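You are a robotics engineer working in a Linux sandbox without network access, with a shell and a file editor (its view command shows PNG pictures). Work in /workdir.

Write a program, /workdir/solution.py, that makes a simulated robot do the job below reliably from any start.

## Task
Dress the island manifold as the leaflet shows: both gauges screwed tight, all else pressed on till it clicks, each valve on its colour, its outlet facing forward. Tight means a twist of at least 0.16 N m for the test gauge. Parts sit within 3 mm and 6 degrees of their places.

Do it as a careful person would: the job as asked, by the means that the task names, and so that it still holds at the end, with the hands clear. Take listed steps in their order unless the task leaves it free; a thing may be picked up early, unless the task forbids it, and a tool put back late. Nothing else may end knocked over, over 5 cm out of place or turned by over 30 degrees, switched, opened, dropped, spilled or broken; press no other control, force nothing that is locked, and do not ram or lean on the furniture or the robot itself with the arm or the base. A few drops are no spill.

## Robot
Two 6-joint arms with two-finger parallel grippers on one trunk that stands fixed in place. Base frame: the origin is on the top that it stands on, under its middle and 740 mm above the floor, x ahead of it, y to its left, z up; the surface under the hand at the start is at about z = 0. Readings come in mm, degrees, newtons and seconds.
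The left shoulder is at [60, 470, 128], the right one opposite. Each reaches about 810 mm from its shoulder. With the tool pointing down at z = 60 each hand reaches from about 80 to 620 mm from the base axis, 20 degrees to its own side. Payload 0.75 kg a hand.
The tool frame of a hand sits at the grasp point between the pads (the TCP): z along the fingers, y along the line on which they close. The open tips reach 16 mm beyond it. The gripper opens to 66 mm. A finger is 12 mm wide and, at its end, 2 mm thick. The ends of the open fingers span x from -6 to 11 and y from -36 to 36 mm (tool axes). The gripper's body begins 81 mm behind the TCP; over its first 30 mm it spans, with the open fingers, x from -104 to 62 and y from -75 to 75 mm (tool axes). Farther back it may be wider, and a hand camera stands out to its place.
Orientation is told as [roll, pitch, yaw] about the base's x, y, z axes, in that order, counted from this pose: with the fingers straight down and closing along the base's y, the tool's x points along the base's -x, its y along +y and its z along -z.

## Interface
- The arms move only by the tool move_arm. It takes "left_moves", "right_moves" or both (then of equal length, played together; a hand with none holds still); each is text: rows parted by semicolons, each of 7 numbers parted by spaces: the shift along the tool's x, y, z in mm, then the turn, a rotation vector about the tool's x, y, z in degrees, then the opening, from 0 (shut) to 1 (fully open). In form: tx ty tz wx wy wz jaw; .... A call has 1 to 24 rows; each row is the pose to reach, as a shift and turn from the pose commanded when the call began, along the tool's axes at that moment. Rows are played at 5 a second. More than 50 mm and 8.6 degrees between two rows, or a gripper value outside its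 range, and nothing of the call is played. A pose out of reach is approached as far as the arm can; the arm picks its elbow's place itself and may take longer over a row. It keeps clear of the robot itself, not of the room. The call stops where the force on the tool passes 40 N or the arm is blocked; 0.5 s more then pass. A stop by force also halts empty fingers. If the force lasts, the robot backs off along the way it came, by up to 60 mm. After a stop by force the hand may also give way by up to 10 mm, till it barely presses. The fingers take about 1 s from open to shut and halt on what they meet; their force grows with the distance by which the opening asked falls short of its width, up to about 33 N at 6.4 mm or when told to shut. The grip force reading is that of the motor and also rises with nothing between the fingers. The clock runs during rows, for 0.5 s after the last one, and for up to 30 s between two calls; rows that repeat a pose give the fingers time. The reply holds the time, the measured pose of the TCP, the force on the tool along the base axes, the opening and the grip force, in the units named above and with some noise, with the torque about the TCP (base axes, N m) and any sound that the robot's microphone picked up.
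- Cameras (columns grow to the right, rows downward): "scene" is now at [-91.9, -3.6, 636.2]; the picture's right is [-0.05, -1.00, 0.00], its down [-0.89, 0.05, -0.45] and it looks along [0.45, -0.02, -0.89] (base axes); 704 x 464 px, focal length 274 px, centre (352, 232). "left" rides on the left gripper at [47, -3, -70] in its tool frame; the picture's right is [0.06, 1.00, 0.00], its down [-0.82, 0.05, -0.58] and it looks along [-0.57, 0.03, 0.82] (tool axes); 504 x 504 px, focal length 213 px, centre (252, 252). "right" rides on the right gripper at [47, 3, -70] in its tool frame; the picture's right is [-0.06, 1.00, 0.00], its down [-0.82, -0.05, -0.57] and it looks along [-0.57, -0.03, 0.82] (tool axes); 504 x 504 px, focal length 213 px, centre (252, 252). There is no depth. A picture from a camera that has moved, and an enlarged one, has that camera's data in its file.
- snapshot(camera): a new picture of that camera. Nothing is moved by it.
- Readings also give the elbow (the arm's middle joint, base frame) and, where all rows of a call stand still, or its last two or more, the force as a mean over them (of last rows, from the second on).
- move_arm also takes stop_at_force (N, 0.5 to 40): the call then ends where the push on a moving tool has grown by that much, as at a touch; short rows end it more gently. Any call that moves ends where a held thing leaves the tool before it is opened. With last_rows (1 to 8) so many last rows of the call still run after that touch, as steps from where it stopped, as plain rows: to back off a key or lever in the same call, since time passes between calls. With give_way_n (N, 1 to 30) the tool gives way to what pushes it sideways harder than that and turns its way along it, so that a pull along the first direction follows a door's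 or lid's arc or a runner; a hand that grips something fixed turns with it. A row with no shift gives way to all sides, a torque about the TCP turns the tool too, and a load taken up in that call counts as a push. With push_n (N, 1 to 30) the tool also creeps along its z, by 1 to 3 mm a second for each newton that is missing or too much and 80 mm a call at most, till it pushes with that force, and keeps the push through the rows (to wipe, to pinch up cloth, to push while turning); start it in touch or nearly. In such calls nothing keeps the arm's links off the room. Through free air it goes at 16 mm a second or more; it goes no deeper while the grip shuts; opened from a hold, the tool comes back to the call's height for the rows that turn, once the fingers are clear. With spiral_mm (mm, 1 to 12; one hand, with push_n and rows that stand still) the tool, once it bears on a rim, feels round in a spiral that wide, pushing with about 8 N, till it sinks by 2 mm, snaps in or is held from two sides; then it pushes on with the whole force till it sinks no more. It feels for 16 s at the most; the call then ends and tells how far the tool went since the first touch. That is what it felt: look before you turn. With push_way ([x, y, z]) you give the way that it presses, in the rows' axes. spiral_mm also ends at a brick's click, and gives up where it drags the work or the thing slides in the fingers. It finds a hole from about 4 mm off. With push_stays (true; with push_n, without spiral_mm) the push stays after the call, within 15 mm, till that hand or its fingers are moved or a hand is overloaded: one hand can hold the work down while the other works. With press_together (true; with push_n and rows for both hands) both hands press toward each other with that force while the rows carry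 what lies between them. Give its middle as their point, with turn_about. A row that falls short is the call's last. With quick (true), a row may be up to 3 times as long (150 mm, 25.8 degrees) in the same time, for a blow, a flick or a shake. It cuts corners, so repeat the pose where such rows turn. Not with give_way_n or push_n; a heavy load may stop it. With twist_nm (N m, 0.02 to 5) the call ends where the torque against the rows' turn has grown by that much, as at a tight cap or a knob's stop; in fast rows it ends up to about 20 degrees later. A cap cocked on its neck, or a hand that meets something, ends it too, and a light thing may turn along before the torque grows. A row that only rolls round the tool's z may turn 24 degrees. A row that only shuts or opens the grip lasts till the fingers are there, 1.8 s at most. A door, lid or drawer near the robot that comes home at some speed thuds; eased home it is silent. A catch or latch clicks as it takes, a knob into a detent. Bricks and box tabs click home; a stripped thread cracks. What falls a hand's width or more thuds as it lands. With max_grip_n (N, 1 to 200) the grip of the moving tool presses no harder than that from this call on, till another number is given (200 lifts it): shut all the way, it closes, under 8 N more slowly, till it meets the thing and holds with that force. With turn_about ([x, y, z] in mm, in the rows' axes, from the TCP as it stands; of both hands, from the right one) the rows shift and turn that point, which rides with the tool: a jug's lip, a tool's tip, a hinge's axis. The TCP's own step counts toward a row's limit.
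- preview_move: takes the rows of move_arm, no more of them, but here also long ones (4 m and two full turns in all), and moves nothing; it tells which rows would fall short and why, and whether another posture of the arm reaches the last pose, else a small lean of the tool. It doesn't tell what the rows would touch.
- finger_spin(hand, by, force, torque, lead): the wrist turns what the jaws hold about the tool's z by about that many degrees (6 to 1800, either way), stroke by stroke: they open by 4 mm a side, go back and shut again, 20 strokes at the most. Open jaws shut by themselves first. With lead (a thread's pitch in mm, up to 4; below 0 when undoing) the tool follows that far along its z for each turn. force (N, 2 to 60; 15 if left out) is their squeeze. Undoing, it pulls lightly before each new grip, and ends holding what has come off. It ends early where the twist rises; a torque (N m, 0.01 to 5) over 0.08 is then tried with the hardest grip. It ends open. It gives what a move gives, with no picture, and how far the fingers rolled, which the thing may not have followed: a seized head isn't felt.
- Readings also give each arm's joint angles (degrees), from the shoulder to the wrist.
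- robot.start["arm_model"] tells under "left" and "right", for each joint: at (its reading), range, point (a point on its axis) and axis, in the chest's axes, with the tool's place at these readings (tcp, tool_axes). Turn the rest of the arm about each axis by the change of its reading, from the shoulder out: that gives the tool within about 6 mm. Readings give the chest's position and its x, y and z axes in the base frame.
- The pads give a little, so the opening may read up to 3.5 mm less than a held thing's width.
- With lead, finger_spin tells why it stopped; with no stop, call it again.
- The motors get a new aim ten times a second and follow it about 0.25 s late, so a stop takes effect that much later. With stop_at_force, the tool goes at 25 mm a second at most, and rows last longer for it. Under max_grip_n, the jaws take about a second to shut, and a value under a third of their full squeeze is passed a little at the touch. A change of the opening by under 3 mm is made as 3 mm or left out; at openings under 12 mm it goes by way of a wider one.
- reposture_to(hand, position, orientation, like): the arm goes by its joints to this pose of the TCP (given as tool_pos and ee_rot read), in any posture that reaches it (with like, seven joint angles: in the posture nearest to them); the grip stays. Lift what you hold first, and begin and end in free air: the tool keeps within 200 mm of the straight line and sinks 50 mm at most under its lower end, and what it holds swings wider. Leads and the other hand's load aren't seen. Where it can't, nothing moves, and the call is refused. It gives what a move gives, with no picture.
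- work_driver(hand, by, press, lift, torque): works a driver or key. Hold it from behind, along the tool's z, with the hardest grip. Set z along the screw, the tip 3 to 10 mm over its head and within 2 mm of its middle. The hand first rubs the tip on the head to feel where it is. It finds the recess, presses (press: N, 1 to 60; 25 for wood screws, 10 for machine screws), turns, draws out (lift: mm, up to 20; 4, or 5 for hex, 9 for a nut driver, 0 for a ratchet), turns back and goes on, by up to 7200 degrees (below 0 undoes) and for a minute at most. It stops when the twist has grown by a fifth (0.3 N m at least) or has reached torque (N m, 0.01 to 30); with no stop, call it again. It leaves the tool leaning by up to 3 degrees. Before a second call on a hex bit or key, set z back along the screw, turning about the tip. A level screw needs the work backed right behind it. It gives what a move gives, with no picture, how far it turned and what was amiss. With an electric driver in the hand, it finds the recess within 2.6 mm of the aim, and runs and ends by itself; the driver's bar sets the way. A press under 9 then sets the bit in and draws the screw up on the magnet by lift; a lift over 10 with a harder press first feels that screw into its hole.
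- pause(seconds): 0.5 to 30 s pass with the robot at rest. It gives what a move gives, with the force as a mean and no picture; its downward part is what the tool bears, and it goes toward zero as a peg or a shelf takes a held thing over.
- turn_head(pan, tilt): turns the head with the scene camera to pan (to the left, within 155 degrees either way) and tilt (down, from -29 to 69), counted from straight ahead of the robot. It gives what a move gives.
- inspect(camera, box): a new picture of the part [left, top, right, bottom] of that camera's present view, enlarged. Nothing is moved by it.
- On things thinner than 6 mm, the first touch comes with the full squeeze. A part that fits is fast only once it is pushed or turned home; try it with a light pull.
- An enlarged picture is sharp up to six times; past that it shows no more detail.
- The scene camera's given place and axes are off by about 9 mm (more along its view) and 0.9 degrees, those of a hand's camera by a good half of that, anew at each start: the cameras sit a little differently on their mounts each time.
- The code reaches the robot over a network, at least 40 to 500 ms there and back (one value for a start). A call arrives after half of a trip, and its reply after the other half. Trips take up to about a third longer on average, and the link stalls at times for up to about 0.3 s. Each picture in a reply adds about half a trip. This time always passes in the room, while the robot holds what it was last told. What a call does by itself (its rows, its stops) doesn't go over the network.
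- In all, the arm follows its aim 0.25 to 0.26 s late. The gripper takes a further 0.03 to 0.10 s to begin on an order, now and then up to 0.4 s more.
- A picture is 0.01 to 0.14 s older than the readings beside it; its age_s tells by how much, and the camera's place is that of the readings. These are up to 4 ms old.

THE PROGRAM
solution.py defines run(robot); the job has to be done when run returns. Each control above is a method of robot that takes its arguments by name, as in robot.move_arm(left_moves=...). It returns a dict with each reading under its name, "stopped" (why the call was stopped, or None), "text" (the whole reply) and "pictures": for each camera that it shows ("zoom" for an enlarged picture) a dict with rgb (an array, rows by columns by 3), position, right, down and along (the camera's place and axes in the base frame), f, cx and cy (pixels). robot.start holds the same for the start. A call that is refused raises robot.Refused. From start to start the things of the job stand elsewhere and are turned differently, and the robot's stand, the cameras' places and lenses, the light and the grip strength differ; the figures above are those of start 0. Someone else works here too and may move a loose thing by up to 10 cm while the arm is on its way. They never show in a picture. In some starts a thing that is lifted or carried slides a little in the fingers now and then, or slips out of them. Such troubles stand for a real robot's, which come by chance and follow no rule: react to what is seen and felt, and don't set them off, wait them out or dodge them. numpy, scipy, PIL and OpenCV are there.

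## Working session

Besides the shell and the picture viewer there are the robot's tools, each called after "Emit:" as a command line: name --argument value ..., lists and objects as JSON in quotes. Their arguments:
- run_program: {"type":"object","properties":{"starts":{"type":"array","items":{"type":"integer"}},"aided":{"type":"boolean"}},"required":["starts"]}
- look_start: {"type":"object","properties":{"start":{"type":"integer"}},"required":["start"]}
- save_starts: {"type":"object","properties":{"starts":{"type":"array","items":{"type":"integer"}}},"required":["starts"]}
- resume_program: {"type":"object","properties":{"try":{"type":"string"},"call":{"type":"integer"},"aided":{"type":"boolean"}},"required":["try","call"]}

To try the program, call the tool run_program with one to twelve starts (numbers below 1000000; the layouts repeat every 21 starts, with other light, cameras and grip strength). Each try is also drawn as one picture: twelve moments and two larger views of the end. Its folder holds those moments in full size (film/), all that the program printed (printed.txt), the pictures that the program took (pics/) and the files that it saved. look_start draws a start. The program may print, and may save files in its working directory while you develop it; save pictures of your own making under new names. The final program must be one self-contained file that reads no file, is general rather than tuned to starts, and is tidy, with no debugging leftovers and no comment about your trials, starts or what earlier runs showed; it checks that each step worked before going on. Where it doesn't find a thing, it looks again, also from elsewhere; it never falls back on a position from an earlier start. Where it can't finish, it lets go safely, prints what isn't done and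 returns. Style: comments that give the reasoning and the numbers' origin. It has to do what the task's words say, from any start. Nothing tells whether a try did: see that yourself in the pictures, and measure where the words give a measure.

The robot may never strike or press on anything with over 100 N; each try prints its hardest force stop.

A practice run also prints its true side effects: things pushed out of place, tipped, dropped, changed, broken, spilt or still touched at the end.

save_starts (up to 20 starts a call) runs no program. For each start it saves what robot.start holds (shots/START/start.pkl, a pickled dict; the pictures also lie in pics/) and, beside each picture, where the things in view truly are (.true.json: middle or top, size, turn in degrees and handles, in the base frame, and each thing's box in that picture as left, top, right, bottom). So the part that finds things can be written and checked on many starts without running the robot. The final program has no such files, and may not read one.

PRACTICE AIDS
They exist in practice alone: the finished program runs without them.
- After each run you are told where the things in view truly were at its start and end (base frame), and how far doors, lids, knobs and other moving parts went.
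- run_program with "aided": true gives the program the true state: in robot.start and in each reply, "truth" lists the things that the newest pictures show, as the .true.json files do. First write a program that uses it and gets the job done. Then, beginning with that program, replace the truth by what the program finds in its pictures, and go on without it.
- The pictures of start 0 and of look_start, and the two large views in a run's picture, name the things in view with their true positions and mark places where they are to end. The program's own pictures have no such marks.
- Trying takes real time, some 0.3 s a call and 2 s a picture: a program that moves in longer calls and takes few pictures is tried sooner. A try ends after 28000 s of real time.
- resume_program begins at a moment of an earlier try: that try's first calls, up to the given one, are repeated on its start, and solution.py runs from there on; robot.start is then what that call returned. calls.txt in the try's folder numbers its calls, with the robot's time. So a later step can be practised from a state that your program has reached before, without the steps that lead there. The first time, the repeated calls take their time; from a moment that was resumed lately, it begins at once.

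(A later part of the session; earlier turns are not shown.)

```bash
cd /workdir; cat src/k_handle.py src/j_plan.py
```

```text
# --------------------------------------------------------------------------------------------------
# Handling a part: taking it, handing it over and setting it down.
# --------------------------------------------------------------------------------------------------


def locate(world, part, view):
    """Update a loose part's pose from a close view. False if it, or a part near it, is no longer in its place."""
    view.uncover()
    view.cover(view.screens)
    view.cover(world.things(), -12)                         # a part must not hide itself
    for other in world.loose:
        if other is not part and view.per_mm(other.place) > 0.9 and view.holds(view.project(other.place), 40):
            speaks, shows, _ = support(other.kind, other.pose, view, 15, 3)
            trace("other", kind=other.kind.name, ev=speaks / max(shows, 1), shows=shows, place=other.place)
            if shows > 400 and speaks < 0.1 * shows:
                world.lose(other)
    speaks, shows, pose = support(part.kind, part.pose, view, 14, 2)
    fit = fit_resting(part.kind, pose, [view], world.things(part), (4, 2, 1.2))
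    trace("locate", kind=part.kind.name, ev=speaks / max(shows, 1), shows=shows, share=fit.share, count=fit.count, pose=fit.pose, before=part.pose)
    if fit.share > (0.3 if speaks > 0.3 * shows else 0.55) and fit.count > 20:
        part.pose = fit.pose
    else:
        world.phantoms.append((part.kind, part.place))
        world.lose(part)
    return not world.lost


def fit_held(world, part, tool, views):
    """The pose of a part in the fingers of tool. It may have slid between the pads, or swung about their line."""
    def fit_from(pose):
        return fit_kind(part.kind, pose, views, world.things(part), tool @ PAD, (3, 1, 4, 3, 7, 4), (4, 2, 1.2, 1))

    expected = tool @ part.grip
    fit = fit_from(expected)
    if fit.share < 0.6:
        x, z, swing, spin = grid(span(9, 3), span(12, 4), span(30, 7.5), span(24 * bool(part.kind.outlet), 12)).T
        slips = tool @ PAD @ shift(x, 0, z) @ rot_y(swing) @ inv(tool @ PAD) @ expected @ rot_z(spin)
        votes = -0.002 * (np.abs(x) + np.abs(z) + np.abs(swing) / 3 + np.abs(spin) / 3)
        for view in views:
            view.uncover()
            view.cover(view.screens)
            points, materials, _ = skin(part.kind.shape, carry(inv(expected), view.eye), 24)
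            votes = votes + evidence(view, carry(slips, points), materials)[0].mean(1)
        fit = max(fit, fit_from(slips[votes.argmax()]), key=lambda found: found.count)
    trace("held", kind=part.kind.name, share=fit.share, count=fit.count, grip=inv(tool) @ fit.pose, before=part.grip, doubt=fit.doubt, tool=tool)
    return fit


def still_held(part):
    """The pads give by up to 3.5 mm, and a hexagon may turn from its corners to its flats."""
    return part.hand.gap > part.width - 8


def measure_grip(world, part, views):
    """views[0] is the holding hand's. False if the part can't be made out."""
    if not still_held(part):
        raise Trouble(f"the {part.kind.name} is not in the fingers")
    fit = fit_held(world, part, views[0].tool, views)
    if fit.share > 0.3:
        part.grip = inv(views[0].tool) @ fit.pose
    return fit.share > 0.3


def shut_on(part, pick, pose):
    """Shut the fingers on a part that is at pose. They centre it between them."""
    arm = pick.arm
    arm.set_jaw(0, max_grip_n=200)
    if not pick.width - 8 < arm.gap < pick.width + 3:
        arm.set_jaw(pick.gap)
        return False
    grip = inv(arm.tool) @ pose
    part.hand, part.width = arm, pick.width
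    part.grip = shift(y=-carry(grip, Z * (pick.hold @ PAD)[2, 3])[1]) @ grip
    return True


def withdraw(arm, distance):
    arm.slide(arm.tool @ shift(z=-distance))


def let_go(part, pose):
    """Open the fingers and leave the part at pose."""
    arm, back = part.hand, stand_off(part.kind, inv(part.grip))
    arm.set_jaw(part.width + 2 * LEAVE_PLAY + 1)
    part.hand, part.pose = None, pose
    withdraw(arm, back)


def reach_for(world, part, pick):
    """Put the open fingers round a loose part. False if the pick has to be planned anew."""
    arm, back, planned = pick.arm, stand_off(part.kind, pick.hold), part.pose @ pick.hold
    part.failed.append((arm, planned))                      # till it has worked, so that a new plan prefers another way
    arm.jaw = min(pick.gap / FULL_GAP, 1)
    world.travel(arm, arm.joints_at(planned @ shift(z=-back)))
    if not locate(world, part, world.look(arm)):
        part.failed.pop()
        return False
    tool = part.pose @ pick.hold
    miss = to_step(inv(planned) @ tool)
    if norm(miss[:3]) > 20 or norm(miss[3:]) > 15 or np.isinf(rate(world, arm, tool[None], pick.gap, back, world.solids(part), False)[0]):
        part.failed.pop()
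        return False
    arm.settle(tool @ shift(z=14 - back), tool[:3, 2], 1)
    arrived = arm.advance(tool, 8) and (inv(tool) @ arm.tool)[2, 3] > -3.5
    trace("reached", miss=to_step(inv(tool) @ arm.tool), force=arm.force)
    # Someone may have moved it in the meantime, so look once more.
    if arrived and locate(world, part, world.look(arm)):
        miss = to_step(inv(part.pose @ pick.hold) @ arm.tool)
        if abs(miss[0]) < 4 and abs(miss[1]) < 8:
            return True
    withdraw(arm, back)
    return False


def take(world, part, pick):
    if not reach_for(world, part, pick):
        return
    arm = pick.arm
    if not shut_on(part, pick, part.pose):
        withdraw(arm, stand_off(part.kind, pick.hold))
        raise Trouble(f"the fingers missed the {part.kind.name}")
    part.failed.pop()
    arm.slide(shift(z=LIFT) @ arm.tool)
    measure_grip(world, part, [world.look(arm)])


def hand_over(world, part, pick, pose):
    giver, taker, back = part.hand, pick.arm, stand_off(part.kind, pick.hold)
    world.travel(giver, giver.joints_at(pose @ inv(part.grip)))
    measure_grip(world, part, [world.look(giver)])
    taker.jaw = pick.gap / FULL_GAP
    world.travel(taker, taker.joints_at(giver.tool @ part.grip @ pick.hold @ shift(z=-back - 10)))
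    # The two arms disagree by a few mm, so the taker goes by its own sight of the part.
    seen = giver.tool @ part.grip
    for _ in range(3):
        fit = fit_kind(part.kind, seen, [world.look(taker)], [], seen @ part.kind.middle, (3, 3, 3, 2, 2, 3), (6, 3, 1.5, 1))
        trace("over", kind=part.kind.name, share=fit.share, count=fit.count, miss=to_step(inv(seen) @ fit.pose), doubt=fit.doubt)
        if fit.share < 0.3:
            raise Trouble(f"the {taker.name} hand doesn't see the {part.kind.name} in the other")
        seen, tool = fit.pose, fit.pose @ pick.hold
        miss = (inv(tool @ shift(z=12 - back)) @ taker.tool)[:3, 3]
        if norm(miss[:2]) < 1.2 and abs(miss[2]) < 2.5:
            break
        taker.settle(tool @ shift(z=12 - back), tool[:3, 2], 0.8)
    width, way_out = part.width, stand_off(part.kind, inv(part.grip))
    if not (taker.advance(tool, 8) and shut_on(part, pick, seen)):
        withdraw(taker, back)
        raise Trouble(f"the {taker.name} hand missed the {part.kind.name}")
    giver.set_jaw(width + 2 * TAKE_PLAY)
    withdraw(giver, way_out + 10)
    world.park(giver)
    measure_grip(world, part, [world.look(taker)])


def set_down(world, part, pose):
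    arm = part.hand
    world.travel(arm, arm.joints_at(shift(z=30) @ pose @ inv(part.grip)))
    measure_grip(world, part, [world.look(arm)])
    tool = pose @ inv(part.grip)
    arm.settle(shift(z=12) @ tool, -Z, 1.5)
    arm.advance(shift(z=-2) @ tool, 4)                      # a little too far, so that it surely rests when the fingers open
    if not still_held(part):
        raise Trouble(f"the {part.kind.name} is not in the fingers")
    let_go(part, rested(part.kind, arm.tool @ part.grip))
# --------------------------------------------------------------------------------------------------
# Planning: which hand takes a part, how, and by what way it gets to its seat. A part goes there
# directly, or from hand to hand, or it is first set down where it can be taken better.
# Choices are rated in one measure of cost; an easy pick or fit costs about 5, an impossible one inf.
# --------------------------------------------------------------------------------------------------

TAKE_PLAY, LEAVE_PLAY = 7, 4        # how far from a part each finger is opened to take it and to let it go
# In a tight place one finger goes down closer to the part, or even wedges it aside: that finger's play, and the cost of it.
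TIGHT_PLAYS = ((3, 8), (-1.5, 30))
LIFT = 45                           # how far a part is lifted straight up; that gets a pipe out of its block
EXTRA_STEP = 30                     # the cost of a handover, or of setting a part down and taking it again
STUCK = 300                         # costs above this stand for places from which no way to the seat is known yet

# hold: the tool's pose in the part's frame; width: the part's between the pads; gap: the opening on the way in.
Pick = collections.namedtuple("Pick", "cost arm hold width gap", defaults=(np.inf, None, None, None, None))


def cheapest(*choices):
    return min(choices, key=lambda choice: choice[0])


def stand_off(kind, holds):
    """How far back along its z the tool has to be for its tips to be well clear of the part."""
    x, _, z = np.moveaxis(carry(inv(holds), kind.balls[:, :3]), -1, 0)
    return 36 - np.min(np.where(np.abs(x) < 28, z, 0), -1)


class Grasps:
    """The ways to hold a kind of part: the fingers close across its axis, at any tilt and any spin round it."""

    def __init__(self, kind):
        self.spins = np.arange(0, 360, 7.5)
        rank, self.tilt, self.spin = grid(range(len(kind.holds)), range(-165, 181, 15), self.spins).T
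        height = np.take(kind.holds, rank.astype(int))
        pad = shift(z=7) if kind is GAUGE else PAD                  # a gauge has to be on the axis that the wrist rolls about
        self.holds = shift(z=height) @ rot_z(self.spin) @ rot_y(180 + self.tilt) @ inv(pad)
        self.width = np.array([2 * kind.radius_between(h - 6, h + 6) for h in height])
        self.back, free = stand_off(kind, self.holds), np.ones(len(height), bool)
        for back, play in ((0, 2), (0, TAKE_PLAY), (12, LEAVE_PLAY), (24, LEAVE_PLAY)):
            balls = carry_balls(self.holds[free] @ shift(z=-back), gripper_balls(self.width[free] + 2 * play))
            free[free] = clearance(balls, kind.solids, 2.0) > 1.5
        self.cost = np.where(free, 2 * rank, np.inf)
        # Held anywhere but on its flats, a valve's hexagon turns to them under the push, and the outlet with it.
        self.on_hexagon = bool(kind.outlet) & (height > 40)
        self.fits = (free & (rank < kind.fits) & (np.abs(self.tilt) <= (0 if kind is GAUGE else 45))
                     & (self.spin % np.where(self.on_hexagon, 60, 15) == np.where(self.on_hexagon, 30, 0)))

    def beside(self, hold, width):
        """The cost of each fitting grasp while the other hand has the part."""
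        cost, near = np.full(len(self.holds), np.inf), np.flatnonzero(self.fits)
        for back, gap in ((0, width), (0, width + 2 * TAKE_PLAY), (20, width)):
            balls = carry_balls(self.holds[near] @ shift(z=-back), gripper_balls(self.width[near] + 2 * TAKE_PLAY))
            room = clearance(balls, gripper_solids(hold, gap), 15.0)
            cost[near] = np.where(room > 5, np.maximum(60 / np.maximum(room, 5), np.nan_to_num(cost[near], posinf=0)), np.inf)
            near = near[room > 5]
        return cost

    @functools.cache
    def beside_grasp(self, index):
        return self.beside(self.holds[index], self.width[index])

    def distinct(self, cost, count):
        """The cheapest grasps, one for each height and tilt."""
        table = cost.reshape(-1, len(self.spins))
        rows = [row for row in np.argsort(table.min(1))[:count] if np.isfinite(table[row].min())]
        return [row * len(self.spins) + table[row].argmin() for row in rows]


grasps_of = functools.cache(Grasps)


def tips_height(tools, gap):
    return tools[:, 2, 3] + 3 * tools[:, 2, 0] + 16 * tools[:, 2, 2] - 4 * np.abs(tools[:, 2, 0]) - (gap / 2 + 2) * np.abs(tools[:, 2, 1])


def rate(world, arm, tools, gap, back, solids, strict=True, wanted=True):
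    """The cost of working at each tool pose. A part goes in and out straight up and down, the empty hand along its z by back.

    Plans are strict, so that a grip that comes out a little askew still serves."""
    cost, tilt = np.full(len(tools), np.inf), angle_between(tools[:, :3, 2], -Z)
    gap = np.minimum(np.broadcast_to(gap, len(tools)), FULL_GAP)
    index = np.flatnonzero(wanted & (tilt < (50 if strict else 62)) & (tips_height(tools, gap) > (1 if strict else -1)))
    behind = tools[index] @ shift(z=-np.broadcast_to(back, len(tools))[index])
    joints = arm.joints_at(np.array([tools[index], behind, shift(z=LIFT) @ tools[index]]))
    reach, room = joint_room(joints).min(0) + (-2 if strict else 3), np.full(len(index), np.inf)
    for way_point in joints[:2]:
        good = (reach > 0) & (room > 0)
        clear = world.room(arm, way_point[good], solids[1:], gap[index[good]])          # the first solid is the bench
        room[good] = np.minimum(room[good], clear + (-1 if strict else 1))
    good = (reach > 0) & (room > 0)
    cost[index[good]] = 60 / (room[good] + 1) + 60 / (reach[good] + 4) + (tilt[index[good]] / 15) ** 2
    return cost


def fitting_cost(world, part, homes):
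    """The cost of fitting the held part at each of these poses. A gauge can be screwed only if it is on the wrist's axis."""
    if part.kind is GAUGE and (angle_between(part.grip[:3, 2], -Z) > 4 or norm(carry(part.grip, (0, 0, 36))[:2]) > 4):
        return np.full(len(homes), np.inf)
    hold = inv(part.grip)
    return rate(world, part.hand, homes @ hold, part.width + 2 * LEAVE_PLAY, stand_off(part.kind, hold), world.solids(), False)


def seat_pose(world, seat):
    return world.manifold @ seat.pose


def off_board(world, place):
    """How far a place is from the manifold's board, seen from above."""
    return norm(np.maximum(np.abs(carry(inv(world.manifold), place)[:2]) - (89, 200), 0))


class Planner:
    """Plans for one part and its seat; the seats before that one count as filled."""

    def __init__(self, world, part, seat):
        self.world, self.part, self.seat, self.grasps = world, part, seat, grasps_of(part.kind)
        filled = [other.seat for other in world.parts]
        self.to_come = [solid.moved(seat_pose(world, other)) for other in SEATS[:SEATS.index(seat)] if other not in filled
                        for solid in other.kind.solids]
        self.solids = world.solids(part)

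    def fit_cost(self):
        """For each arm, the cost of fitting the part with each grasp."""
        grasps, costs = self.grasps, {}
        for arm in self.world.arms:
            cost = grasps.cost + rate(self.world, arm, seat_pose(self.world, self.seat) @ grasps.holds, grasps.width + 2 * LEAVE_PLAY,
                                      grasps.back, self.solids + self.to_come, wanted=grasps.fits)
            if not self.part.kind.outlet:                           # a round part may go on at any spin
                cost = cost.reshape(-1, len(grasps.spins)).min(1).repeat(len(grasps.spins))
            costs[arm] = cost
        return costs

    def picks(self, arm, pose, solids):
        """For each grasp, the best way to come by it at that pose: a Pick of arrays."""
        grasps, best = self.grasps, None
        floor = BOARD_TOP * (off_board(self.world, (pose @ self.part.kind.middle)[:3, 3]) == 0)
        wanted = np.isfinite(grasps.cost) & (grasps.spin % (15 if abs(pose[2, 2]) > 0.97 else 7.5) == 0)
        for play, extra, side in [(TAKE_PLAY, 0, 0), *((*tight, side) for tight in TIGHT_PLAYS for side in (-1, 1))]:
            if best and best.cost.min() < extra + 8:
                break
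            holds, gap = grasps.holds @ shift(y=side * (TAKE_PLAY - play) / 2), grasps.width + TAKE_PLAY + play
            # A hand that leans stays back, so that its lower tip clears the bench; the part is then held nearer the tips.
            back = np.clip(1.1 * (floor + 2.2 - tips_height(pose @ holds, gap)), 0, 5.5)
            holds = holds @ shift(z=-back)
            cost = grasps.cost + extra + 1.5 * back + rate(self.world, arm, pose @ holds, gap, grasps.back, solids, wanted=wanted)
            for failed in (tool for hand, tool in self.part.failed if hand is arm):
                miss = to_step(inv(failed) @ pose @ holds)
                cost += 40 * ((norm(miss[:, :3], axis=1) < 25) & (norm(miss[:, 3:], axis=1) < 25))
            best = best or Pick(cost, [arm] * len(cost), holds, grasps.width, gap)
            better = cost < best.cost
            best.cost[better], best.hold[better], best.gap[better] = cost[better], holds[better], gap[better]
        return best

    def best_pick(self, pose, solids):
        """The pick of the best way from pose to the seat without setting the part down, with the whole way's cost."""
        best = Pick()
        for arm in self.world.arms:
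            picks, taker_cost = self.picks(arm, pose, solids), self.fit_cost[self.world.other(arm)]
            total = picks.cost + self.fit_cost[arm]
            for index in self.grasps.distinct(picks.cost, 12):
                if picks.cost[index] + EXTRA_STEP + taker_cost.min() < min(best.cost, total.min()):
                    handed = picks.cost[index] + EXTRA_STEP + np.min(taker_cost + self.grasps.beside_grasp(index))
                    total[index] = min(total[index], handed)
            best = cheapest(best, Pick(total.min(), *(field[total.argmin()] for field in picks[1:])))
        return best

    def prospect(self, pose):
        """The cost from a place on; where no way is known, a part is better off upright and between the arms."""
        return min(self.best_pick(pose, self.solids + self.to_come).cost, STUCK + angle_between(pose[:3, 2], Z) + abs(pose[1, 3]) / 4)

    def spots(self):
        """Free places on the bench, the roomy and near ones first."""
        places = grid(range(90, 500, 25), range(-400, 401, 25), [20])
        room = clearance(np.c_[places, 0 * places[:, 0]][:, None], self.solids[1:], 90.0)
        order = np.argsort(0.1 * norm(places - self.part.place, axis=1) - room)
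        spots = []
        for place in places[order[room[order] > self.part.kind.radius + 22]]:
            if all(norm(place - other) > 45 for other in spots):
                spots.append(place)
        return spots

    def best_put(self, picks, strict=True):
        """Which of the picks, and which resting pose to set the part down in, lead on best: cost, pick and pose."""
        kind, best = self.part.kind, (np.inf, Pick(), None)
        rests = [rest for rest in kind.rests if not in_block(kind, rest) and rest[2, 2] > self.part.pose[2, 2] - 0.5]
        for count, spot in enumerate(self.spots() if picks else []):
            for rest in rests:
                spins = rot_z([0] if kind.outlet or abs(rest[2, 2]) > 0.97 else range(0, 360, 10))
                poses = shift(*spot[:2]) @ rot_z(range(0, 360, 15))[:, None] @ shift(*-(rest @ kind.middle)[:2, 3]) @ rest @ spins
                poses = poses.reshape(-1, 4, 4)
                puts = [pick.cost + rate(self.world, pick.arm, poses @ pick.hold, pick.width + 2 * LEAVE_PLAY,
                                         stand_off(kind, pick.hold), self.solids, strict) for pick in picks]
                choice, turn = np.unravel_index(np.argmin(puts), np.shape(puts))
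                cost = puts[choice][turn] + EXTRA_STEP + 0.5 * count
                if cost + 10 < best[0]:
                    best = cheapest(best, (cost + self.prospect(rested(kind, poses[turn])), picks[choice], poses[turn]))
            if best[0] < min(pick.cost for pick in picks) + 60 + 6 * count:      # the longer the search, the less choosy
                break
        return best

    def pick_to_move(self):
        choices = []
        for arm in self.world.arms:
            picks = self.picks(arm, self.part.pose, self.solids)
            choices += [Pick(*(field[index] for field in picks)) for index in self.grasps.distinct(picks.cost, 8)]
        cost, pick, _ = self.best_put(choices)
        return pick._replace(cost=cost)

    def pick(self):
        best = self.best_pick(self.part.pose, self.solids)
        return best if best.cost < 90 else cheapest(best, self.pick_to_move())

    def ease(self, solids):
        return min(self.picks(arm, self.part.pose, solids).cost.min() for arm in self.world.arms)

    def walled_in(self):
        """Whether the parts that are fitted before it would make the part much harder to take."""
        lasting = self.world.solids(*self.world.loose)
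        return off_board(self.world, self.part.place) < 120 and self.ease(lasting + self.to_come) > self.ease(lasting) + 15

    def blocker(self):
        """The loose part that is most in the way of taking this one, if any is."""
        near = [other for other in self.world.loose if other is not self.part and norm(other.place - self.part.place) < 130]
        if near and self.ease(self.world.solids(self.part, *near)) + 40 < self.ease(self.solids):
            return min(near, key=lambda other: (self.ease(self.world.solids(self.part, other)), norm(other.place - self.part.place)))
        return None

    def fit(self):
        """Cost and spin with which the holding hand can fit the part."""
        spins = rot_z([0] if self.part.kind.outlet else range(0, 360, 15))
        cost = fitting_cost(self.world, self.part, seat_pose(self.world, self.seat) @ spins)
        return cost.min(), spins[cost.argmin()]

    def handover(self):
        """The other hand's pick, and the part's pose in the air for it."""
        world, part, grasps = self.world, self.part, self.grasps
        giver, taker = part.hand, world.other(part.hand)
        cost = self.fit_cost[taker] + grasps.beside(inv(part.grip), part.width)
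        # In front of the manifold, and rather low, where a part that slips doesn't fall far.
        x, y, z, heading, slope, spin = grid((150, 230), (-70, 0, 70), (130, 200, 270), range(0, 360, 30), (0, 30, 60, 90), range(0, 360, 30)).T
        poses = shift(x, y, z) @ rot_z(heading) @ rot_y(slope) @ rot_z(spin) @ inv(part.kind.middle)
        way = shift(z=[0, -60])
        gives = giver.joints_at((poses @ inv(part.grip))[:, None] @ way)
        reached = joint_room(gives).min(1) > 5
        poses, gives, effort = poses[reached], gives[reached], 150 / joint_room(gives[reached]).min(1) + z[reached] / 40
        found = []
        for index in (index for index in np.argsort(cost)[:10] if np.isfinite(cost[index])):
            takes = taker.joints_at((poses @ grasps.holds[index])[:, None] @ way)
            reach = joint_room(takes).min(1)
            found += [(cost[index] + effort[i] + 150 / reach[i], index, i, takes[i]) for i in np.flatnonzero(reach > 5)]
        for _, index, i, takes in sorted(found, key=lambda choice: choice[0]):
            if all(world.room(arm, joints, self.solids, FULL_GAP).min() > TRAVEL_ROOM + 4 for arm, joints in ((giver, gives[i]), (taker, takes))):
                width = grasps.width[index]
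                return Pick(cost[index] + EXTRA_STEP, taker, grasps.holds[index], width, width + 2 * TAKE_PLAY), poses[i]
        return Pick(), None
```

```bash
cd /workdir; cat src/d_see.py src/c_things.py src/c_colours.py
```

```text
# --------------------------------------------------------------------------------------------------
# Seeing: a picture's colours are read as materials, and shapes are fitted to it.
# --------------------------------------------------------------------------------------------------

WOOD_TINT = np.array([1.0, 0.825, 0.635], np.float32)       # the bench top, measured against the leaflet's white
BIN_LOW, BIN_STEP, BIN_COUNT = np.array([0.05, 0.0, -2.6]), np.array([0.008, 0.008, 0.15]), np.array([96, 90, 26])


def colour_features(colour):
    """Share of red, share of blue and log brightness. The small floor calms the grain in dark pixels."""
    total = colour.sum(-1) + 0.09
    return np.stack([(colour[..., 0] + 0.03) / total, (colour[..., 2] + 0.03) / total, np.log(total / 2.55)], -1)


def colour_bins(colour):
    cell = np.clip(((colour_features(colour) - BIN_LOW) / BIN_STEP).astype(np.int32), 0, BIN_COUNT - 1)
    return (cell[..., 0] * BIN_COUNT[1] + cell[..., 1]) * BIN_COUNT[2] + cell[..., 2]


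def likelihood_table():
    """Log likelihood of each colour bin under each material. WOOD and OTHER stand for any background."""
    centres = BIN_LOW + (np.indices(BIN_COUNT).reshape(3, -1).T + 0.5) * BIN_STEP
    density = np.zeros((OTHER + 1, len(centres)))
    for material, weight, mean, spread, (a, b, c) in COLOURS:
        covariance = np.outer(spread, spread) * [[1, a, b], [a, 1, c], [b, c, 1]]
        square = np.sum((centres - mean) @ inv(covariance) * (centres - mean), 1)
        density[material] += weight * np.exp(-square / 2) / np.sqrt(np.linalg.det(2 * np.pi * covariance))
    clutter = density[:OTHER].mean(0)
    density[WOOD] = density[OTHER] = 0.8 * density[WOOD] + 0.1 * density[BOARD] + 0.05 * density[BLACK] + 0.05 * clutter
    return np.log(density + 0.15).astype(np.float32)


LIKELIHOOD = likelihood_table()
LIKELIEST = LIKELIHOOD.argmax(0)
EVIDENCE = np.clip(LIKELIHOOD - LIKELIHOOD[WOOD], -2, 2) / 2     # for a material against the background, -1 to 1


def camera_pose(picture):
    axes = np.array([picture["right"], picture["down"], picture["along"]], float).T
    return from_step([*picture["position"], *Rotation.from_matrix(axes).as_rotvec(degrees=True)])


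class View:
    """A picture, where it was taken from, and the robot's own parts that may stand in it."""

    def __init__(self, picture, pose, wood_rgb, screens=()):
        self.pose, self.screens = pose, list(screens)
        self.focal, self.centre = picture["f"], np.array([picture["cx"], picture["cy"]]) - 0.5
        self.colour = cv2.GaussianBlur(picture["rgb"].astype(np.float32), (0, 0), 0.7) * (WOOD_TINT / np.float32(wood_rgb))
        self.size = np.array(self.colour.shape[1::-1])
        self.bins = colour_bins(self.colour)
        self.uncover()

    @property
    def eye(self):
        return self.pose[:3, 3]

    def project(self, points):
        local = (points - self.eye) @ self.pose[:3, :3]
        return self.focal * local[..., :2] / np.maximum(local[..., 2:], 1e-3) + self.centre

    def rays(self, pixels):
        return unit(np.c_[(pixels - self.centre) / self.focal, np.ones(len(pixels))]) @ self.pose[:3, :3].T

    def holds(self, pixels, margin=0):
        return np.all((pixels >= margin) & (pixels <= self.size - 1 - margin), -1)

    def on_level(self, pixels, height):
        rays = self.rays(pixels)
        return self.eye + rays * (height - self.eye[2]) / np.minimum(rays[:, 2:], -1e-3)

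    def cover(self, things, nearer=0):
        """Note, for every fourth pixel, how far away the things block the sight."""
        columns, rows = np.meshgrid(*(np.arange(2, size + 2, 4) for size in self.size))
        depth, _, _ = cast_all(things, self.eye, self.rays(np.c_[columns.ravel(), rows.ravel()] - 0.5))
        self.depth = np.minimum(self.depth, depth.reshape(rows.shape) - nearer)

    def uncover(self):
        self.depth = np.full((self.size[::-1] + 3) // 4, np.inf)

    def per_mm(self, point):
        return self.focal / max((point - self.eye) @ self.pose[:3, 2], 20)


def placed(group, pose):
    return [(shape, pose @ local) for shape, local in group]


def expected_edges(things, view, others):
    """Where edges between two materials should show: points, picture normals and both materials."""
    points, ways = [], []
    for shape, pose in things:
        local, way = shape.contour(carry(inv(pose), view.eye))
        points.append(carry(pose, local))
        ways.append(way @ pose[:3, :3].T * shape.spacing)
    points, ways = np.concatenate(points), np.concatenate(ways)
    pixels = view.project(points)
    along = view.project(points + ways) - pixels
    # Samples closer than 3 px tell nothing new: thin them out evenly.
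    keep = view.holds(pixels, 4) & (np.arange(len(points)) * 0.618034 % 1 < norm(along, axis=1) / 3)
    points, ways, pixels, normals = points[keep], ways[keep], pixels[keep], unit(along[keep] @ [[0, 1], [-1, 0]])
    beside = pixels[:, None] + normals[:, None] * np.array([-2.2, -0.6, 0.6, 2.2])[:, None]
    hits = cast_all(things + others + view.screens, view.eye, view.rays(beside.reshape(-1, 2)))
    depth, material, owner = (values.reshape(-1, 4) for values in hits)
    material[material == OTHER] = WOOD
    front = np.where(depth[:, 1] < depth[:, 2], 1, 2)[:, None]
    distance = norm(points - view.eye, axis=1)
    # Beside an edge that runs along the line of sight, the depth changes that much faster.
    slant = np.maximum(np.sin(np.radians(angle_between(ways, points - view.eye))), 0.2)
    shows = ((np.abs(np.take_along_axis(depth, front, 1)[:, 0] - distance) * slant < 2 + 6 * np.sqrt(distance / view.focal))
             & (np.take_along_axis(owner, front, 1)[:, 0] < len(things)) & ((distance - depth.min(1)) * slant < 14)
             & (material[:, 0] == material[:, 1]) & (material[:, 2] == material[:, 3]) & (material[:, 1] != material[:, 2]))
    return points[shows], normals[shows], material[shows, 1:3]


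def find_edges(view, pixels, normals, materials, reach):
    """Search up to reach px along each normal for a colour step between the two materials; NaN for none."""
    steps = np.arange(-reach - 3, reach + 4)
    line = pixels[:, None] + normals[:, None] * steps[:, None]
    aside = (normals @ [[0, 1.2], [-1.2, 0]])[:, None]
    colour = sum(cv2.remap(view.colour, np.float32(line + side * aside), None, cv2.INTER_LINEAR,
                           borderMode=cv2.BORDER_REPLICATE) for side in (-1, 0, 1)) / 3
    bins = colour_bins(colour)
    vote = np.clip(LIKELIHOOD[materials[:, :1], bins] - LIKELIHOOD[materials[:, 1:], bins], -2, 2) / 2
    before = (vote[:, :-6] + vote[:, 1:-5]) / 2
    after = (vote[:, 5:-1] + vote[:, 6:]) / 2
    slope = norm(colour[:, 2:] - colour[:, :-2], axis=2)
    left, here, right = slope[:, 1:-3], slope[:, 2:-2], slope[:, 3:-1]
    score = before - after + here / (here.max(1, keepdims=True) + 0.02) - 0.7 * (steps[3:-3] / reach) ** 2
    score[(here < left) | (here < right) | (here < 0.04) | (before - after < 0.7)] = -np.inf
    rows, best = np.arange(len(pixels)), score.argmax(1)
    left, here, right = left[rows, best], here[rows, best], right[rows, best]
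    offset = best - reach + 0.5 * (left - right) / np.minimum(left - 2 * here + right, -1e-6)
    return np.where(np.isfinite(score[rows, best]), offset, np.nan)


class Fit:
    """pose; share of the expected edges that were found in place; their number; the step's covariance."""

    def __init__(self, pose, share, count, covariance):
        self.pose, self.share, self.count, self.covariance = pose, share, count, covariance

    @property
    def doubt(self):
        return np.sqrt(np.diag(self.covariance))


def fit_edges(group, pose, views, others, frame, sigma, reaches, spin=True):
    """Move a rigid group of shapes from pose till its edges lie on those in the views.

    sigma is how far it may be off: three shifts along and three turns about the axes of frame. reaches are the search
    lengths of the rounds, in mm at the group. Without spin, it isn't turned about its own z."""
    first, step, prior = pose, np.zeros(6), np.diag(1 / np.square(sigma, dtype=float))
    if not spin:
        axis = pose[:3, 2] @ frame[:3, :3]
        prior[3:, 3:] += 1e4 * np.outer(axis, axis)
    information, share, count = prior, 0.0, 0
    for reach_mm in reaches:
        found, expected = [], 0
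        for view in views:
            points, normals, materials = expected_edges(placed(group, pose), view, others)
            if len(points) < 6:
                continue
            pixels = view.project(points)
            scale = view.focal / np.median(norm(points - view.eye, axis=1))
            reach = int(np.clip(np.ceil(reach_mm * scale), 2, 40))
            offset = find_edges(view, pixels, normals, materials, reach)
            hit = np.isfinite(offset)
            expected += len(points)
            # An edge is good to half a pixel, and the shapes to 0.12 mm.
            found.append((view, carry(inv(pose), points[hit]), normals[hit], np.sum(pixels * normals, 1)[hit] + offset[hit],
                          np.hypot(0.5, 0.12 * scale), reach))
        if not expected:
            break
        for tighten in (2, 3, 5, 8):
            moved = frame @ from_step(step)
            information, pull, count = prior.copy(), -prior @ step, 0
            for view, local, normals, target, noise, reach in found:
                points = carry(pose, local)
                miss = target - np.sum(view.project(points) * normals, 1)
                seen = (points - view.eye) @ view.pose[:3, :3]
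                slope = np.c_[normals, -np.sum(normals * seen[:, :2], 1) / seen[:, 2]] * view.focal / seen[:, 2:]
                slope = slope @ view.pose[:3, :3].T @ frame[:3, :3]
                jacobian = np.c_[slope, np.radians(np.cross((points - moved[:3, 3]) @ frame[:3, :3], slope))]
                width = max(reach / tighten, 1.3 * noise)
                # Neighbouring samples err alike: count about four as one.
                weight = 1 / (1 + (miss / width) ** 2) ** 2 / (4 * noise ** 2)
                information += jacobian.T @ (jacobian * weight[:, None])
                pull += jacobian.T @ (weight * miss)
                count += np.sum(np.abs(miss) < 2.5 * noise)
            step = step + np.linalg.solve(information, pull)
            pose = frame @ from_step(step) @ inv(frame) @ first
        share = count / expected
    return Fit(pose, share, count, np.linalg.inv(information))


def skin(shape, eye, rays_across):
    """Points spread evenly over the shape as seen from eye, their materials and the mm2 that each stands for."""
    way = unit(shape.middle - eye)
    across = unit(np.cross(way, np.eye(3)[np.abs(way).argmin()]))
    pitch = 2.2 * shape.radius / rays_across
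    cells = grid(span(1.1 * shape.radius, pitch), span(1.1 * shape.radius, pitch))
    rays = unit(shape.middle + cells[:, :1] * across + cells[:, 1:] * np.cross(way, across) - eye)
    depth, material = shape.cast(eye, rays)
    keep = np.isfinite(depth) & (material != OTHER) & (material != BOARD)
    return eye + rays[keep] * depth[keep, None], material[keep], pitch ** 2


@functools.cache
def far_skin(shape, direction):
    return skin(shape, shape.middle + 500 * unit(np.array(direction)), 20)


def skin_in_view(shape, pose, view):
    """The same for a small thing, in the base frame; kept for directions some 14 degrees apart."""
    direction = unit(carry(inv(pose), view.eye) - shape.middle)
    points, materials, area = far_skin(shape, tuple(np.round(4 * direction)))
    return carry(pose, points), materials, area


def evidence(view, points, materials):
    """For each point, how much its pixel speaks for its material (0 where it can't be seen), and whether it can."""
    pixels = view.project(points)
    column, row = np.moveaxis(np.clip(pixels + 0.5, 0, view.size - 1).astype(int), -1, 0)
    shows = view.holds(pixels) & (norm(points - view.eye, axis=-1) < view.depth[row // 4, column // 4] + 3)
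    return EVIDENCE[materials, view.bins[row, column]] * shows, shows


# --------------------------------------------------------------------------------------------------
# The things of the job. All sizes are measured from close pictures.
# A part's frame: the origin is in its mouth, z runs along its axis, x along a valve's outlet.
# The manifold's frame: the origin is under the board's middle, x points away from the outlets' side.
# --------------------------------------------------------------------------------------------------

FRONT, BACK, TUBE_Z, BOARD_TOP = -42, 42, 45.7, 18
ELBOW_Y, NIPPLE_Y, STUB_Y = 150, 90, (25, -35, -95, -155)
ELBOW_TOP, NIPPLE_TOP, STUB_TOP = 89.6, 78.8, 87.4


def manifold_shape():
    shape = Shape(3).box(SAME, (-89, 89), (-200, 200), (0, BOARD_TOP), BOARD)
    for label in ((124.8, 174.9), (-115.1, 15)):
        shape.box(SAME, (-86.7, -69.5), label, (BOARD_TOP, BOARD_TOP + 0.2), WHITE)
    for x, ring, sleeves in ((FRONT, BLUE, (None, BLUE, GREEN, WHITE)), (BACK, RED, (None, RED, YELLOW, None))):
        tube = shift(x, 0, TUBE_Z) @ rot_x(-90)
        shape.turned(tube, (0, -182.4), COPPER, (15.2, -182.4), COPPER, (15.2, -173.3), COPPER, (13.9, -173.3), COPPER,
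                     (13.9, 134), BRASS, (16.2, 134), BRASS, (16.2, 175.3), BRASS, (0, 175.3))
        for y in (119.5, -125.2):                                   # clamps on their rails
            shape.box(shift(x, y), (-24, 24), (-8, 8), (BOARD_TOP, BOARD_TOP + 10), OTHER)
            shape.turned(tube, (13.9, y - 6.5), STEEL, (15.2, y - 6.5), STEEL, (15.2, y + 6.5), STEEL, (13.9, y + 6.5))
        shape.turned(shift(x, ELBOW_Y), (16, TUBE_Z), BRASS, (16, 61.7), BRASS, (17.1, 62.7), BRASS, (17.1, 86.7), BRASS,
                     (15, 86.7), ring, (15, ELBOW_TOP), ring, (11.3, ELBOW_TOP), ring, (0, 77.6))
        shape.hexagon(shift(x, NIPPLE_Y), 21.7, 55.7, 65.5, BRASS)
        shape.turned(shift(x, NIPPLE_Y), (7.8, 65.5), BRASS, (7.8, 77.3), BRASS, (4, NIPPLE_TOP), OTHER, (0, NIPPLE_TOP))
        for y, colour in zip(STUB_Y, sleeves):
            shape.turned(shift(x, y), (10.5, TUBE_Z), colour or COPPER, (10.5, 63.8), COPPER, (11.5, 63.8), COPPER, (11.5, 65.3),
                         COPPER, (7.6, 65.3), COPPER, (7.6, 86.6), COPPER, (6.8, STUB_TOP), COPPER, (6.05, STUB_TOP), BLACK,
                         (0, STUB_TOP))
            if colour:
                shape.turned(tube, (14.7, y - 16.4), colour, (14.7, y + 16.4))
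                shape.box(shift(x, y, TUBE_Z), (-15, -14.8), (-17, 17), (-5.5, 5.5), WHITE)
    return shape.done()


MANIFOLD = manifold_shape()
MANIFOLD_SOLIDS = [box_solid(SAME, (-89, 89), (-200, 200), (0, BOARD_TOP))] + [
    solid for x in (FRONT, BACK) for solid in (
        Solid(shift(x, 0, TUBE_Z) @ rot_x(-90), -183, 176, 16.2), Solid(shift(x, ELBOW_Y), TUBE_Z, ELBOW_TOP, 17.1),
        Solid(shift(x, NIPPLE_Y), TUBE_Z, NIPPLE_TOP, 11), *(Solid(shift(x, y), TUBE_Z, STUB_TOP, 9) for y in STUB_Y))]

# The leaflet leans on a stand; its frame is under the middle of the sheet's foot.
LEAFLET_SHEET = shift(z=3) @ rot_y(30)
LEAFLET = Shape(6).box(LEAFLET_SHEET, (0, 2), (-210, 210), (0, 302), WHITE).done()
LEAFLET_SOLIDS = [box_solid(LEAFLET_SHEET, (-3, 110), (-213, 213), (-3, 305))]

# The pipes stand in a wooden block; its frame is midway between them, y along their line.
PIPE_PITCH, PIPE_FOOT, BLOCK_TOP = 56, 6, 35
BLOCK = Shape(6).box(SAME, (-20, 20), (-50, 50), (0, BLOCK_TOP), BOARD).done()
BLOCK_SOLID = box_solid(SAME, (-21, 21), (-51, 51), (0, BLOCK_TOP + 1))


def push_fitting(collar, radius):
    """The profile that valves, arresters and the cap begin with: a socket and its release collar."""
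    return (0, 12), collar, (8.2, 1), collar, (radius, 0), collar, (radius, 4.4), BRASS, (13.5, 4.4)


OUTLET = shift(z=35.8) @ rot_y(90)


def valve_shape(colour):
    return (Shape(1.2).turned(SAME, *push_fitting(colour, 12.6), BRASS, (13.5, 7.1), colour, (13.9, 7.1), colour, (13.9, 19.1),
                              BRASS, (13.5, 19.1), BRASS, (13.5, 20.2), BRASS, (11.2, 26), BRASS, (10, 26), BRASS, (10, 45.6))
            .hexagon(SAME, 20, 45.6, 51.8, BRASS).turned(SAME, (3.8, 51.8), STEEL, (3.8, 62.5), STEEL, (2.8, 63.7), STEEL, (0, 63.7))
            .turned(OUTLET, (6.2, 7), BRASS, (6.2, 18.1)).hexagon(OUTLET, 15.5, 18.1, 26.8, STEEL).done())


def turned_shape(spacing, *profile):
    return Shape(spacing).turned(SAME, *profile).done()


def lying(height, middle, tilt, roll=0):
    """The pose of a part that lies on its side along x, with the point middle of its axis at that height."""
    return shift(z=height) @ rot_y(tilt) @ rot_z(roll) @ shift(z=-middle)


class Kind:
    """A kind of part.

    marks: the materials by which it is spotted. body: (from, to, radius) of cylinders that enclose it.
    rests: the ways it can rest on the bench, the usual ones (so many as usual) first.
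    holds: heights on its axis where the pads may take it, best first; the first so many as fits serve to fit it."""

    def __init__(self, name, shape, marks, body, rests, usual, holds, fits, outlet=()):
        self.name, self.shape, self.marks, self.body = name, shape, marks, body
        self.rests, self.usual, self.holds, self.fits, self.outlet = rests, usual, holds, fits, outlet
        self.length, self.radius = body[-1][1], max(radius for _, _, radius in body)
        self.middle = shift(z=self.length / 2)
        self.solids = [Solid(SAME, *piece) for piece in body] + [Solid(OUTLET, *piece) for piece in outlet]
        self.balls = np.concatenate([solid.balls() for solid in self.solids])

    def radius_between(self, low, high):
        return max([radius for start, end, radius in self.body if start < high and end > low], default=0)


def valve(name, colour):
    # On its side it leans on its outlet, to the left or to the right.
    rests = [lying(12.4, 33, 93, 83), lying(12.4, 33, 93, -83), SAME, lying(12.4, 33, 93, 180)]
    return Kind(f"{name} valve", valve_shape(colour), (colour, BRASS) if colour == YELLOW else (colour,),
                [(0, 21, 13.9), (21, 52, 11), (52, 63.7, 3.8)], rests, 3, (13, 17, 45), 3, [(0, 18, 6.2), (18, 26.8, 8.9)])


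def handwheel(name, colour):
    shape = turned_shape(1.2, (0, 6), OTHER, (3.5, 0), colour, (8, 0), colour, (8, 7.5), colour, (16.9, 7.5), colour, (16.9, 16.2),
                         colour, (14.8, 18.7), colour, (5.45, 18.7), STEEL, (5.45, 19), STEEL, (0, 19))
    return Kind(f"{name} handwheel", shape, (colour,), [(0, 7.5, 8), (7.5, 19, 16.9)],
                [SAME, shift(z=19) @ rot_x(180), lying(12, 10, 40), lying(16.9, 12, 90)], 1, (12, 6.5), 1)


def pipe(name, colour):
    shape = turned_shape(2, (0, 0), BLACK, (8, 0), colour, (11.1, 0), colour, (11.1, 109.2), colour, (10.3, 110), colour,
                         (8, 110), BLACK, (0, 110))
    return Kind(f"{name} pipe", shape, (colour,), [(0, 110, 11.1)], [shift(z=PIPE_FOOT), lying(11.1, 55, 90)], 1, (75, 45), 1)


GAUGE = Kind("gauge", turned_shape(
    1.8, (0, 8), OTHER, (7, 0.8), BRASS, (14.5, 0.8), BRASS, (14.5, 17), BRASS, (10, 17), BRASS, (10, 27.4), BLACK, (24.9, 27.4),
    BLACK, (24.9, 43.3), STEEL, (25.5, 43.3), STEEL, (25.5, 47), STEEL, (23.2, 49.4), STEEL, (22.8, 48.8), WHITE, (2.2, 48.8),
    BLACK, (0, 48.8)),
    (WHITE, BRASS), [(0, 27, 14.5), (27, 50, 25.5)],
    [SAME, lying(25.5, 25, 90), lying(20.4, 25, 70), shift(z=50) @ rot_x(180)], 1, (36, 12), 1)
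ARRESTER = Kind("arrester", turned_shape(
    1.5, *push_fitting(WHITE, 13), BRASS, (13.5, 20.5), BRASS, (11.4, 27.5), BRASS, (12.2, 27.5), BRASS, (12.2, 32.3), BRASS,
    (11.4, 32.3), COPPER, (11.4, 48.3), WHITE, (11.4, 66.8), BLUE, (11.4, 71.5), WHITE, (11.4, 74.9), COPPER, (11.4, 86.1), COPPER,
    (8.6, 92), COPPER, (0, 93)),
    (WHITE, COPPER), [(0, 21, 13.5), (21, 93, 11.4)], [lying(12.5, 46.5, 92), SAME], 2, (63, 38, 12), 2)
CAP = Kind("cap", turned_shape(
    1.2, (0, 12), WHITE, (8.2, 1), WHITE, (13.1, 0.6), WHITE, (13.15, 4), BRASS, (13.3, 19.5), BRASS, (11, 27), BRASS, (10.5, 29.7),
    BRASS, (0, 29.7)),
    (BRASS,), [(0, 21, 13.5), (21, 30, 11.2)], [SAME, lying(13.5, 15, 90), shift(z=30) @ rot_x(180)], 1, (14, 19), 2)
BLUE_PIPE, RED_PIPE = pipe("blue", BLUE), pipe("red", RED)
BLUE_WHEEL, RED_WHEEL = handwheel("blue", BLUE), handwheel("red", RED)


class Seat:
    """A place on the manifold. pose: the part's when it is home; depth: how far it travels from the rim to there."""

    def __init__(self, kind, x, y, home, rim, on=None):
        self.kind, self.pose, self.depth, self.on = kind, shift(x, y, home) @ rot_z(180), rim - home, on
        self.name = f"{'front' if x == FRONT else 'back'} {kind.name}" + (f" on the {on.kind.name}" if on else "")


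VALVE_SEATS = [Seat(valve(name, colour), x, STUB_Y[stub], 66, STUB_TOP) for name, colour, x, stub in (
    ("red", RED, BACK, 1), ("yellow", YELLOW, BACK, 2), ("blue", BLUE, FRONT, 1), ("green", GREEN, FRONT, 2), ("white", WHITE, FRONT, 3))]
# The leaflet's steps in their order. Within a step the back row goes first, so that no hand has to reach over a new part.
SEATS = [Seat(GAUGE, BACK, NIPPLE_Y, 66, NIPPLE_TOP), Seat(GAUGE, FRONT, NIPPLE_Y, 66, NIPPLE_TOP),
         Seat(RED_PIPE, BACK, ELBOW_Y, 66, ELBOW_TOP), Seat(BLUE_PIPE, FRONT, ELBOW_Y, 66, ELBOW_TOP),
         Seat(CAP, BACK, STUB_Y[3], 66, STUB_TOP), Seat(ARRESTER, BACK, STUB_Y[0], 66, STUB_TOP),
         Seat(ARRESTER, FRONT, STUB_Y[0], 66, STUB_TOP), *VALVE_SEATS,
         *(Seat(RED_WHEEL if seat.pose[0, 3] == BACK else BLUE_WHEEL, *seat.pose[:2, 3], 118.5, 129.7, seat) for seat in VALVE_SEATS)]
KINDS = list(dict.fromkeys(seat.kind for seat in SEATS))
# How each material looks, measured over pictures of all three cameras in varied light, as a few normal
# distributions each: weight; mean and spread of the three colour features; their correlations.
COLOURS = [
    (WOOD, 0.89, (0.401, 0.263, 0.00), (0.008, 0.007, 0.22), (-0.59, -0.43, 0.34)),
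    (WOOD, 0.09, (0.380, 0.285, 0.32), (0.013, 0.014, 0.23), (-0.87, -0.55, 0.53)),
    (WOOD, 0.02, (0.406, 0.258, -0.58), (0.012, 0.013, 0.28), (-0.83, -0.34, 0.37)),
    (BOARD, 0.90, (0.422, 0.239, -0.12), (0.010, 0.010, 0.30), (-0.76, -0.46, 0.41)),
    (BOARD, 0.10, (0.403, 0.260, -0.38), (0.045, 0.049, 0.57), (-0.99, -0.76, 0.77)),
    (BRASS, 0.47, (0.483, 0.152, -0.10), (0.016, 0.016, 0.27), (-0.87, -0.66, 0.59)),
    (BRASS, 0.40, (0.521, 0.126, -0.49), (0.034, 0.035, 0.28), (-0.95, -0.49, 0.47)),
    (BRASS, 0.13, (0.404, 0.236, 0.43), (0.043, 0.051, 0.31), (-0.96, -0.65, 0.56)),
    (COPPER, 0.94, (0.553, 0.160, -0.39), (0.039, 0.031, 0.34), (-0.97, -0.68, 0.67)),
    (COPPER, 0.06, (0.462, 0.228, -0.03), (0.070, 0.058, 0.58), (-0.97, -0.83, 0.77)),
    (STEEL, 0.80, (0.338, 0.331, 0.26), (0.016, 0.018, 0.34), (-0.91, -0.49, 0.47)),
    (STEEL, 0.20, (0.389, 0.277, -0.23), (0.026, 0.030, 0.35), (-0.94, -0.69, 0.71)),
    (WHITE, 0.83, (0.333, 0.336, 0.56), (0.009, 0.009, 0.25), (-0.69, -0.42, 0.41)),
    (WHITE, 0.17, (0.347, 0.320, 0.11), (0.022, 0.024, 0.51), (-0.94, -0.57, 0.57)),
    (BLACK, 0.65, (0.393, 0.274, -1.03), (0.026, 0.029, 0.35), (-0.96, -0.43, 0.41)),
    (BLACK, 0.25, (0.516, 0.205, -2.05), (0.077, 0.049, 0.46), (-0.93, -0.01, -0.18)),
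    (BLACK, 0.10, (0.220, 0.480, -1.80), (0.040, 0.050, 0.35), (-0.93, 0.00, 0.00)),
    (RED, 0.80, (0.586, 0.197, -0.16), (0.048, 0.029, 0.25), (-0.98, -0.59, 0.59)),
    (RED, 0.20, (0.607, 0.172, -0.68), (0.047, 0.026, 0.40), (-0.93, -0.50, 0.54)),
    (BLUE, 0.73, (0.199, 0.509, -0.06), (0.019, 0.022, 0.24), (-0.94, 0.20, -0.25)),
    (BLUE, 0.27, (0.244, 0.460, -0.42), (0.033, 0.039, 0.47), (-0.97, 0.25, -0.29)),
    (GREEN, 0.59, (0.252, 0.298, -0.36), (0.015, 0.010, 0.27), (-0.09, -0.03, 0.37)),
    (GREEN, 0.41, (0.290, 0.278, -0.52), (0.031, 0.021, 0.49), (-0.30, 0.31, 0.52)),
    (YELLOW, 0.89, (0.497, 0.117, 0.02), (0.026, 0.032, 0.38), (-0.91, -0.67, 0.46)),
    (YELLOW, 0.11, (0.431, 0.184, 0.45), (0.036, 0.042, 0.18), (-0.95, -0.27, 0.28)),
]
```

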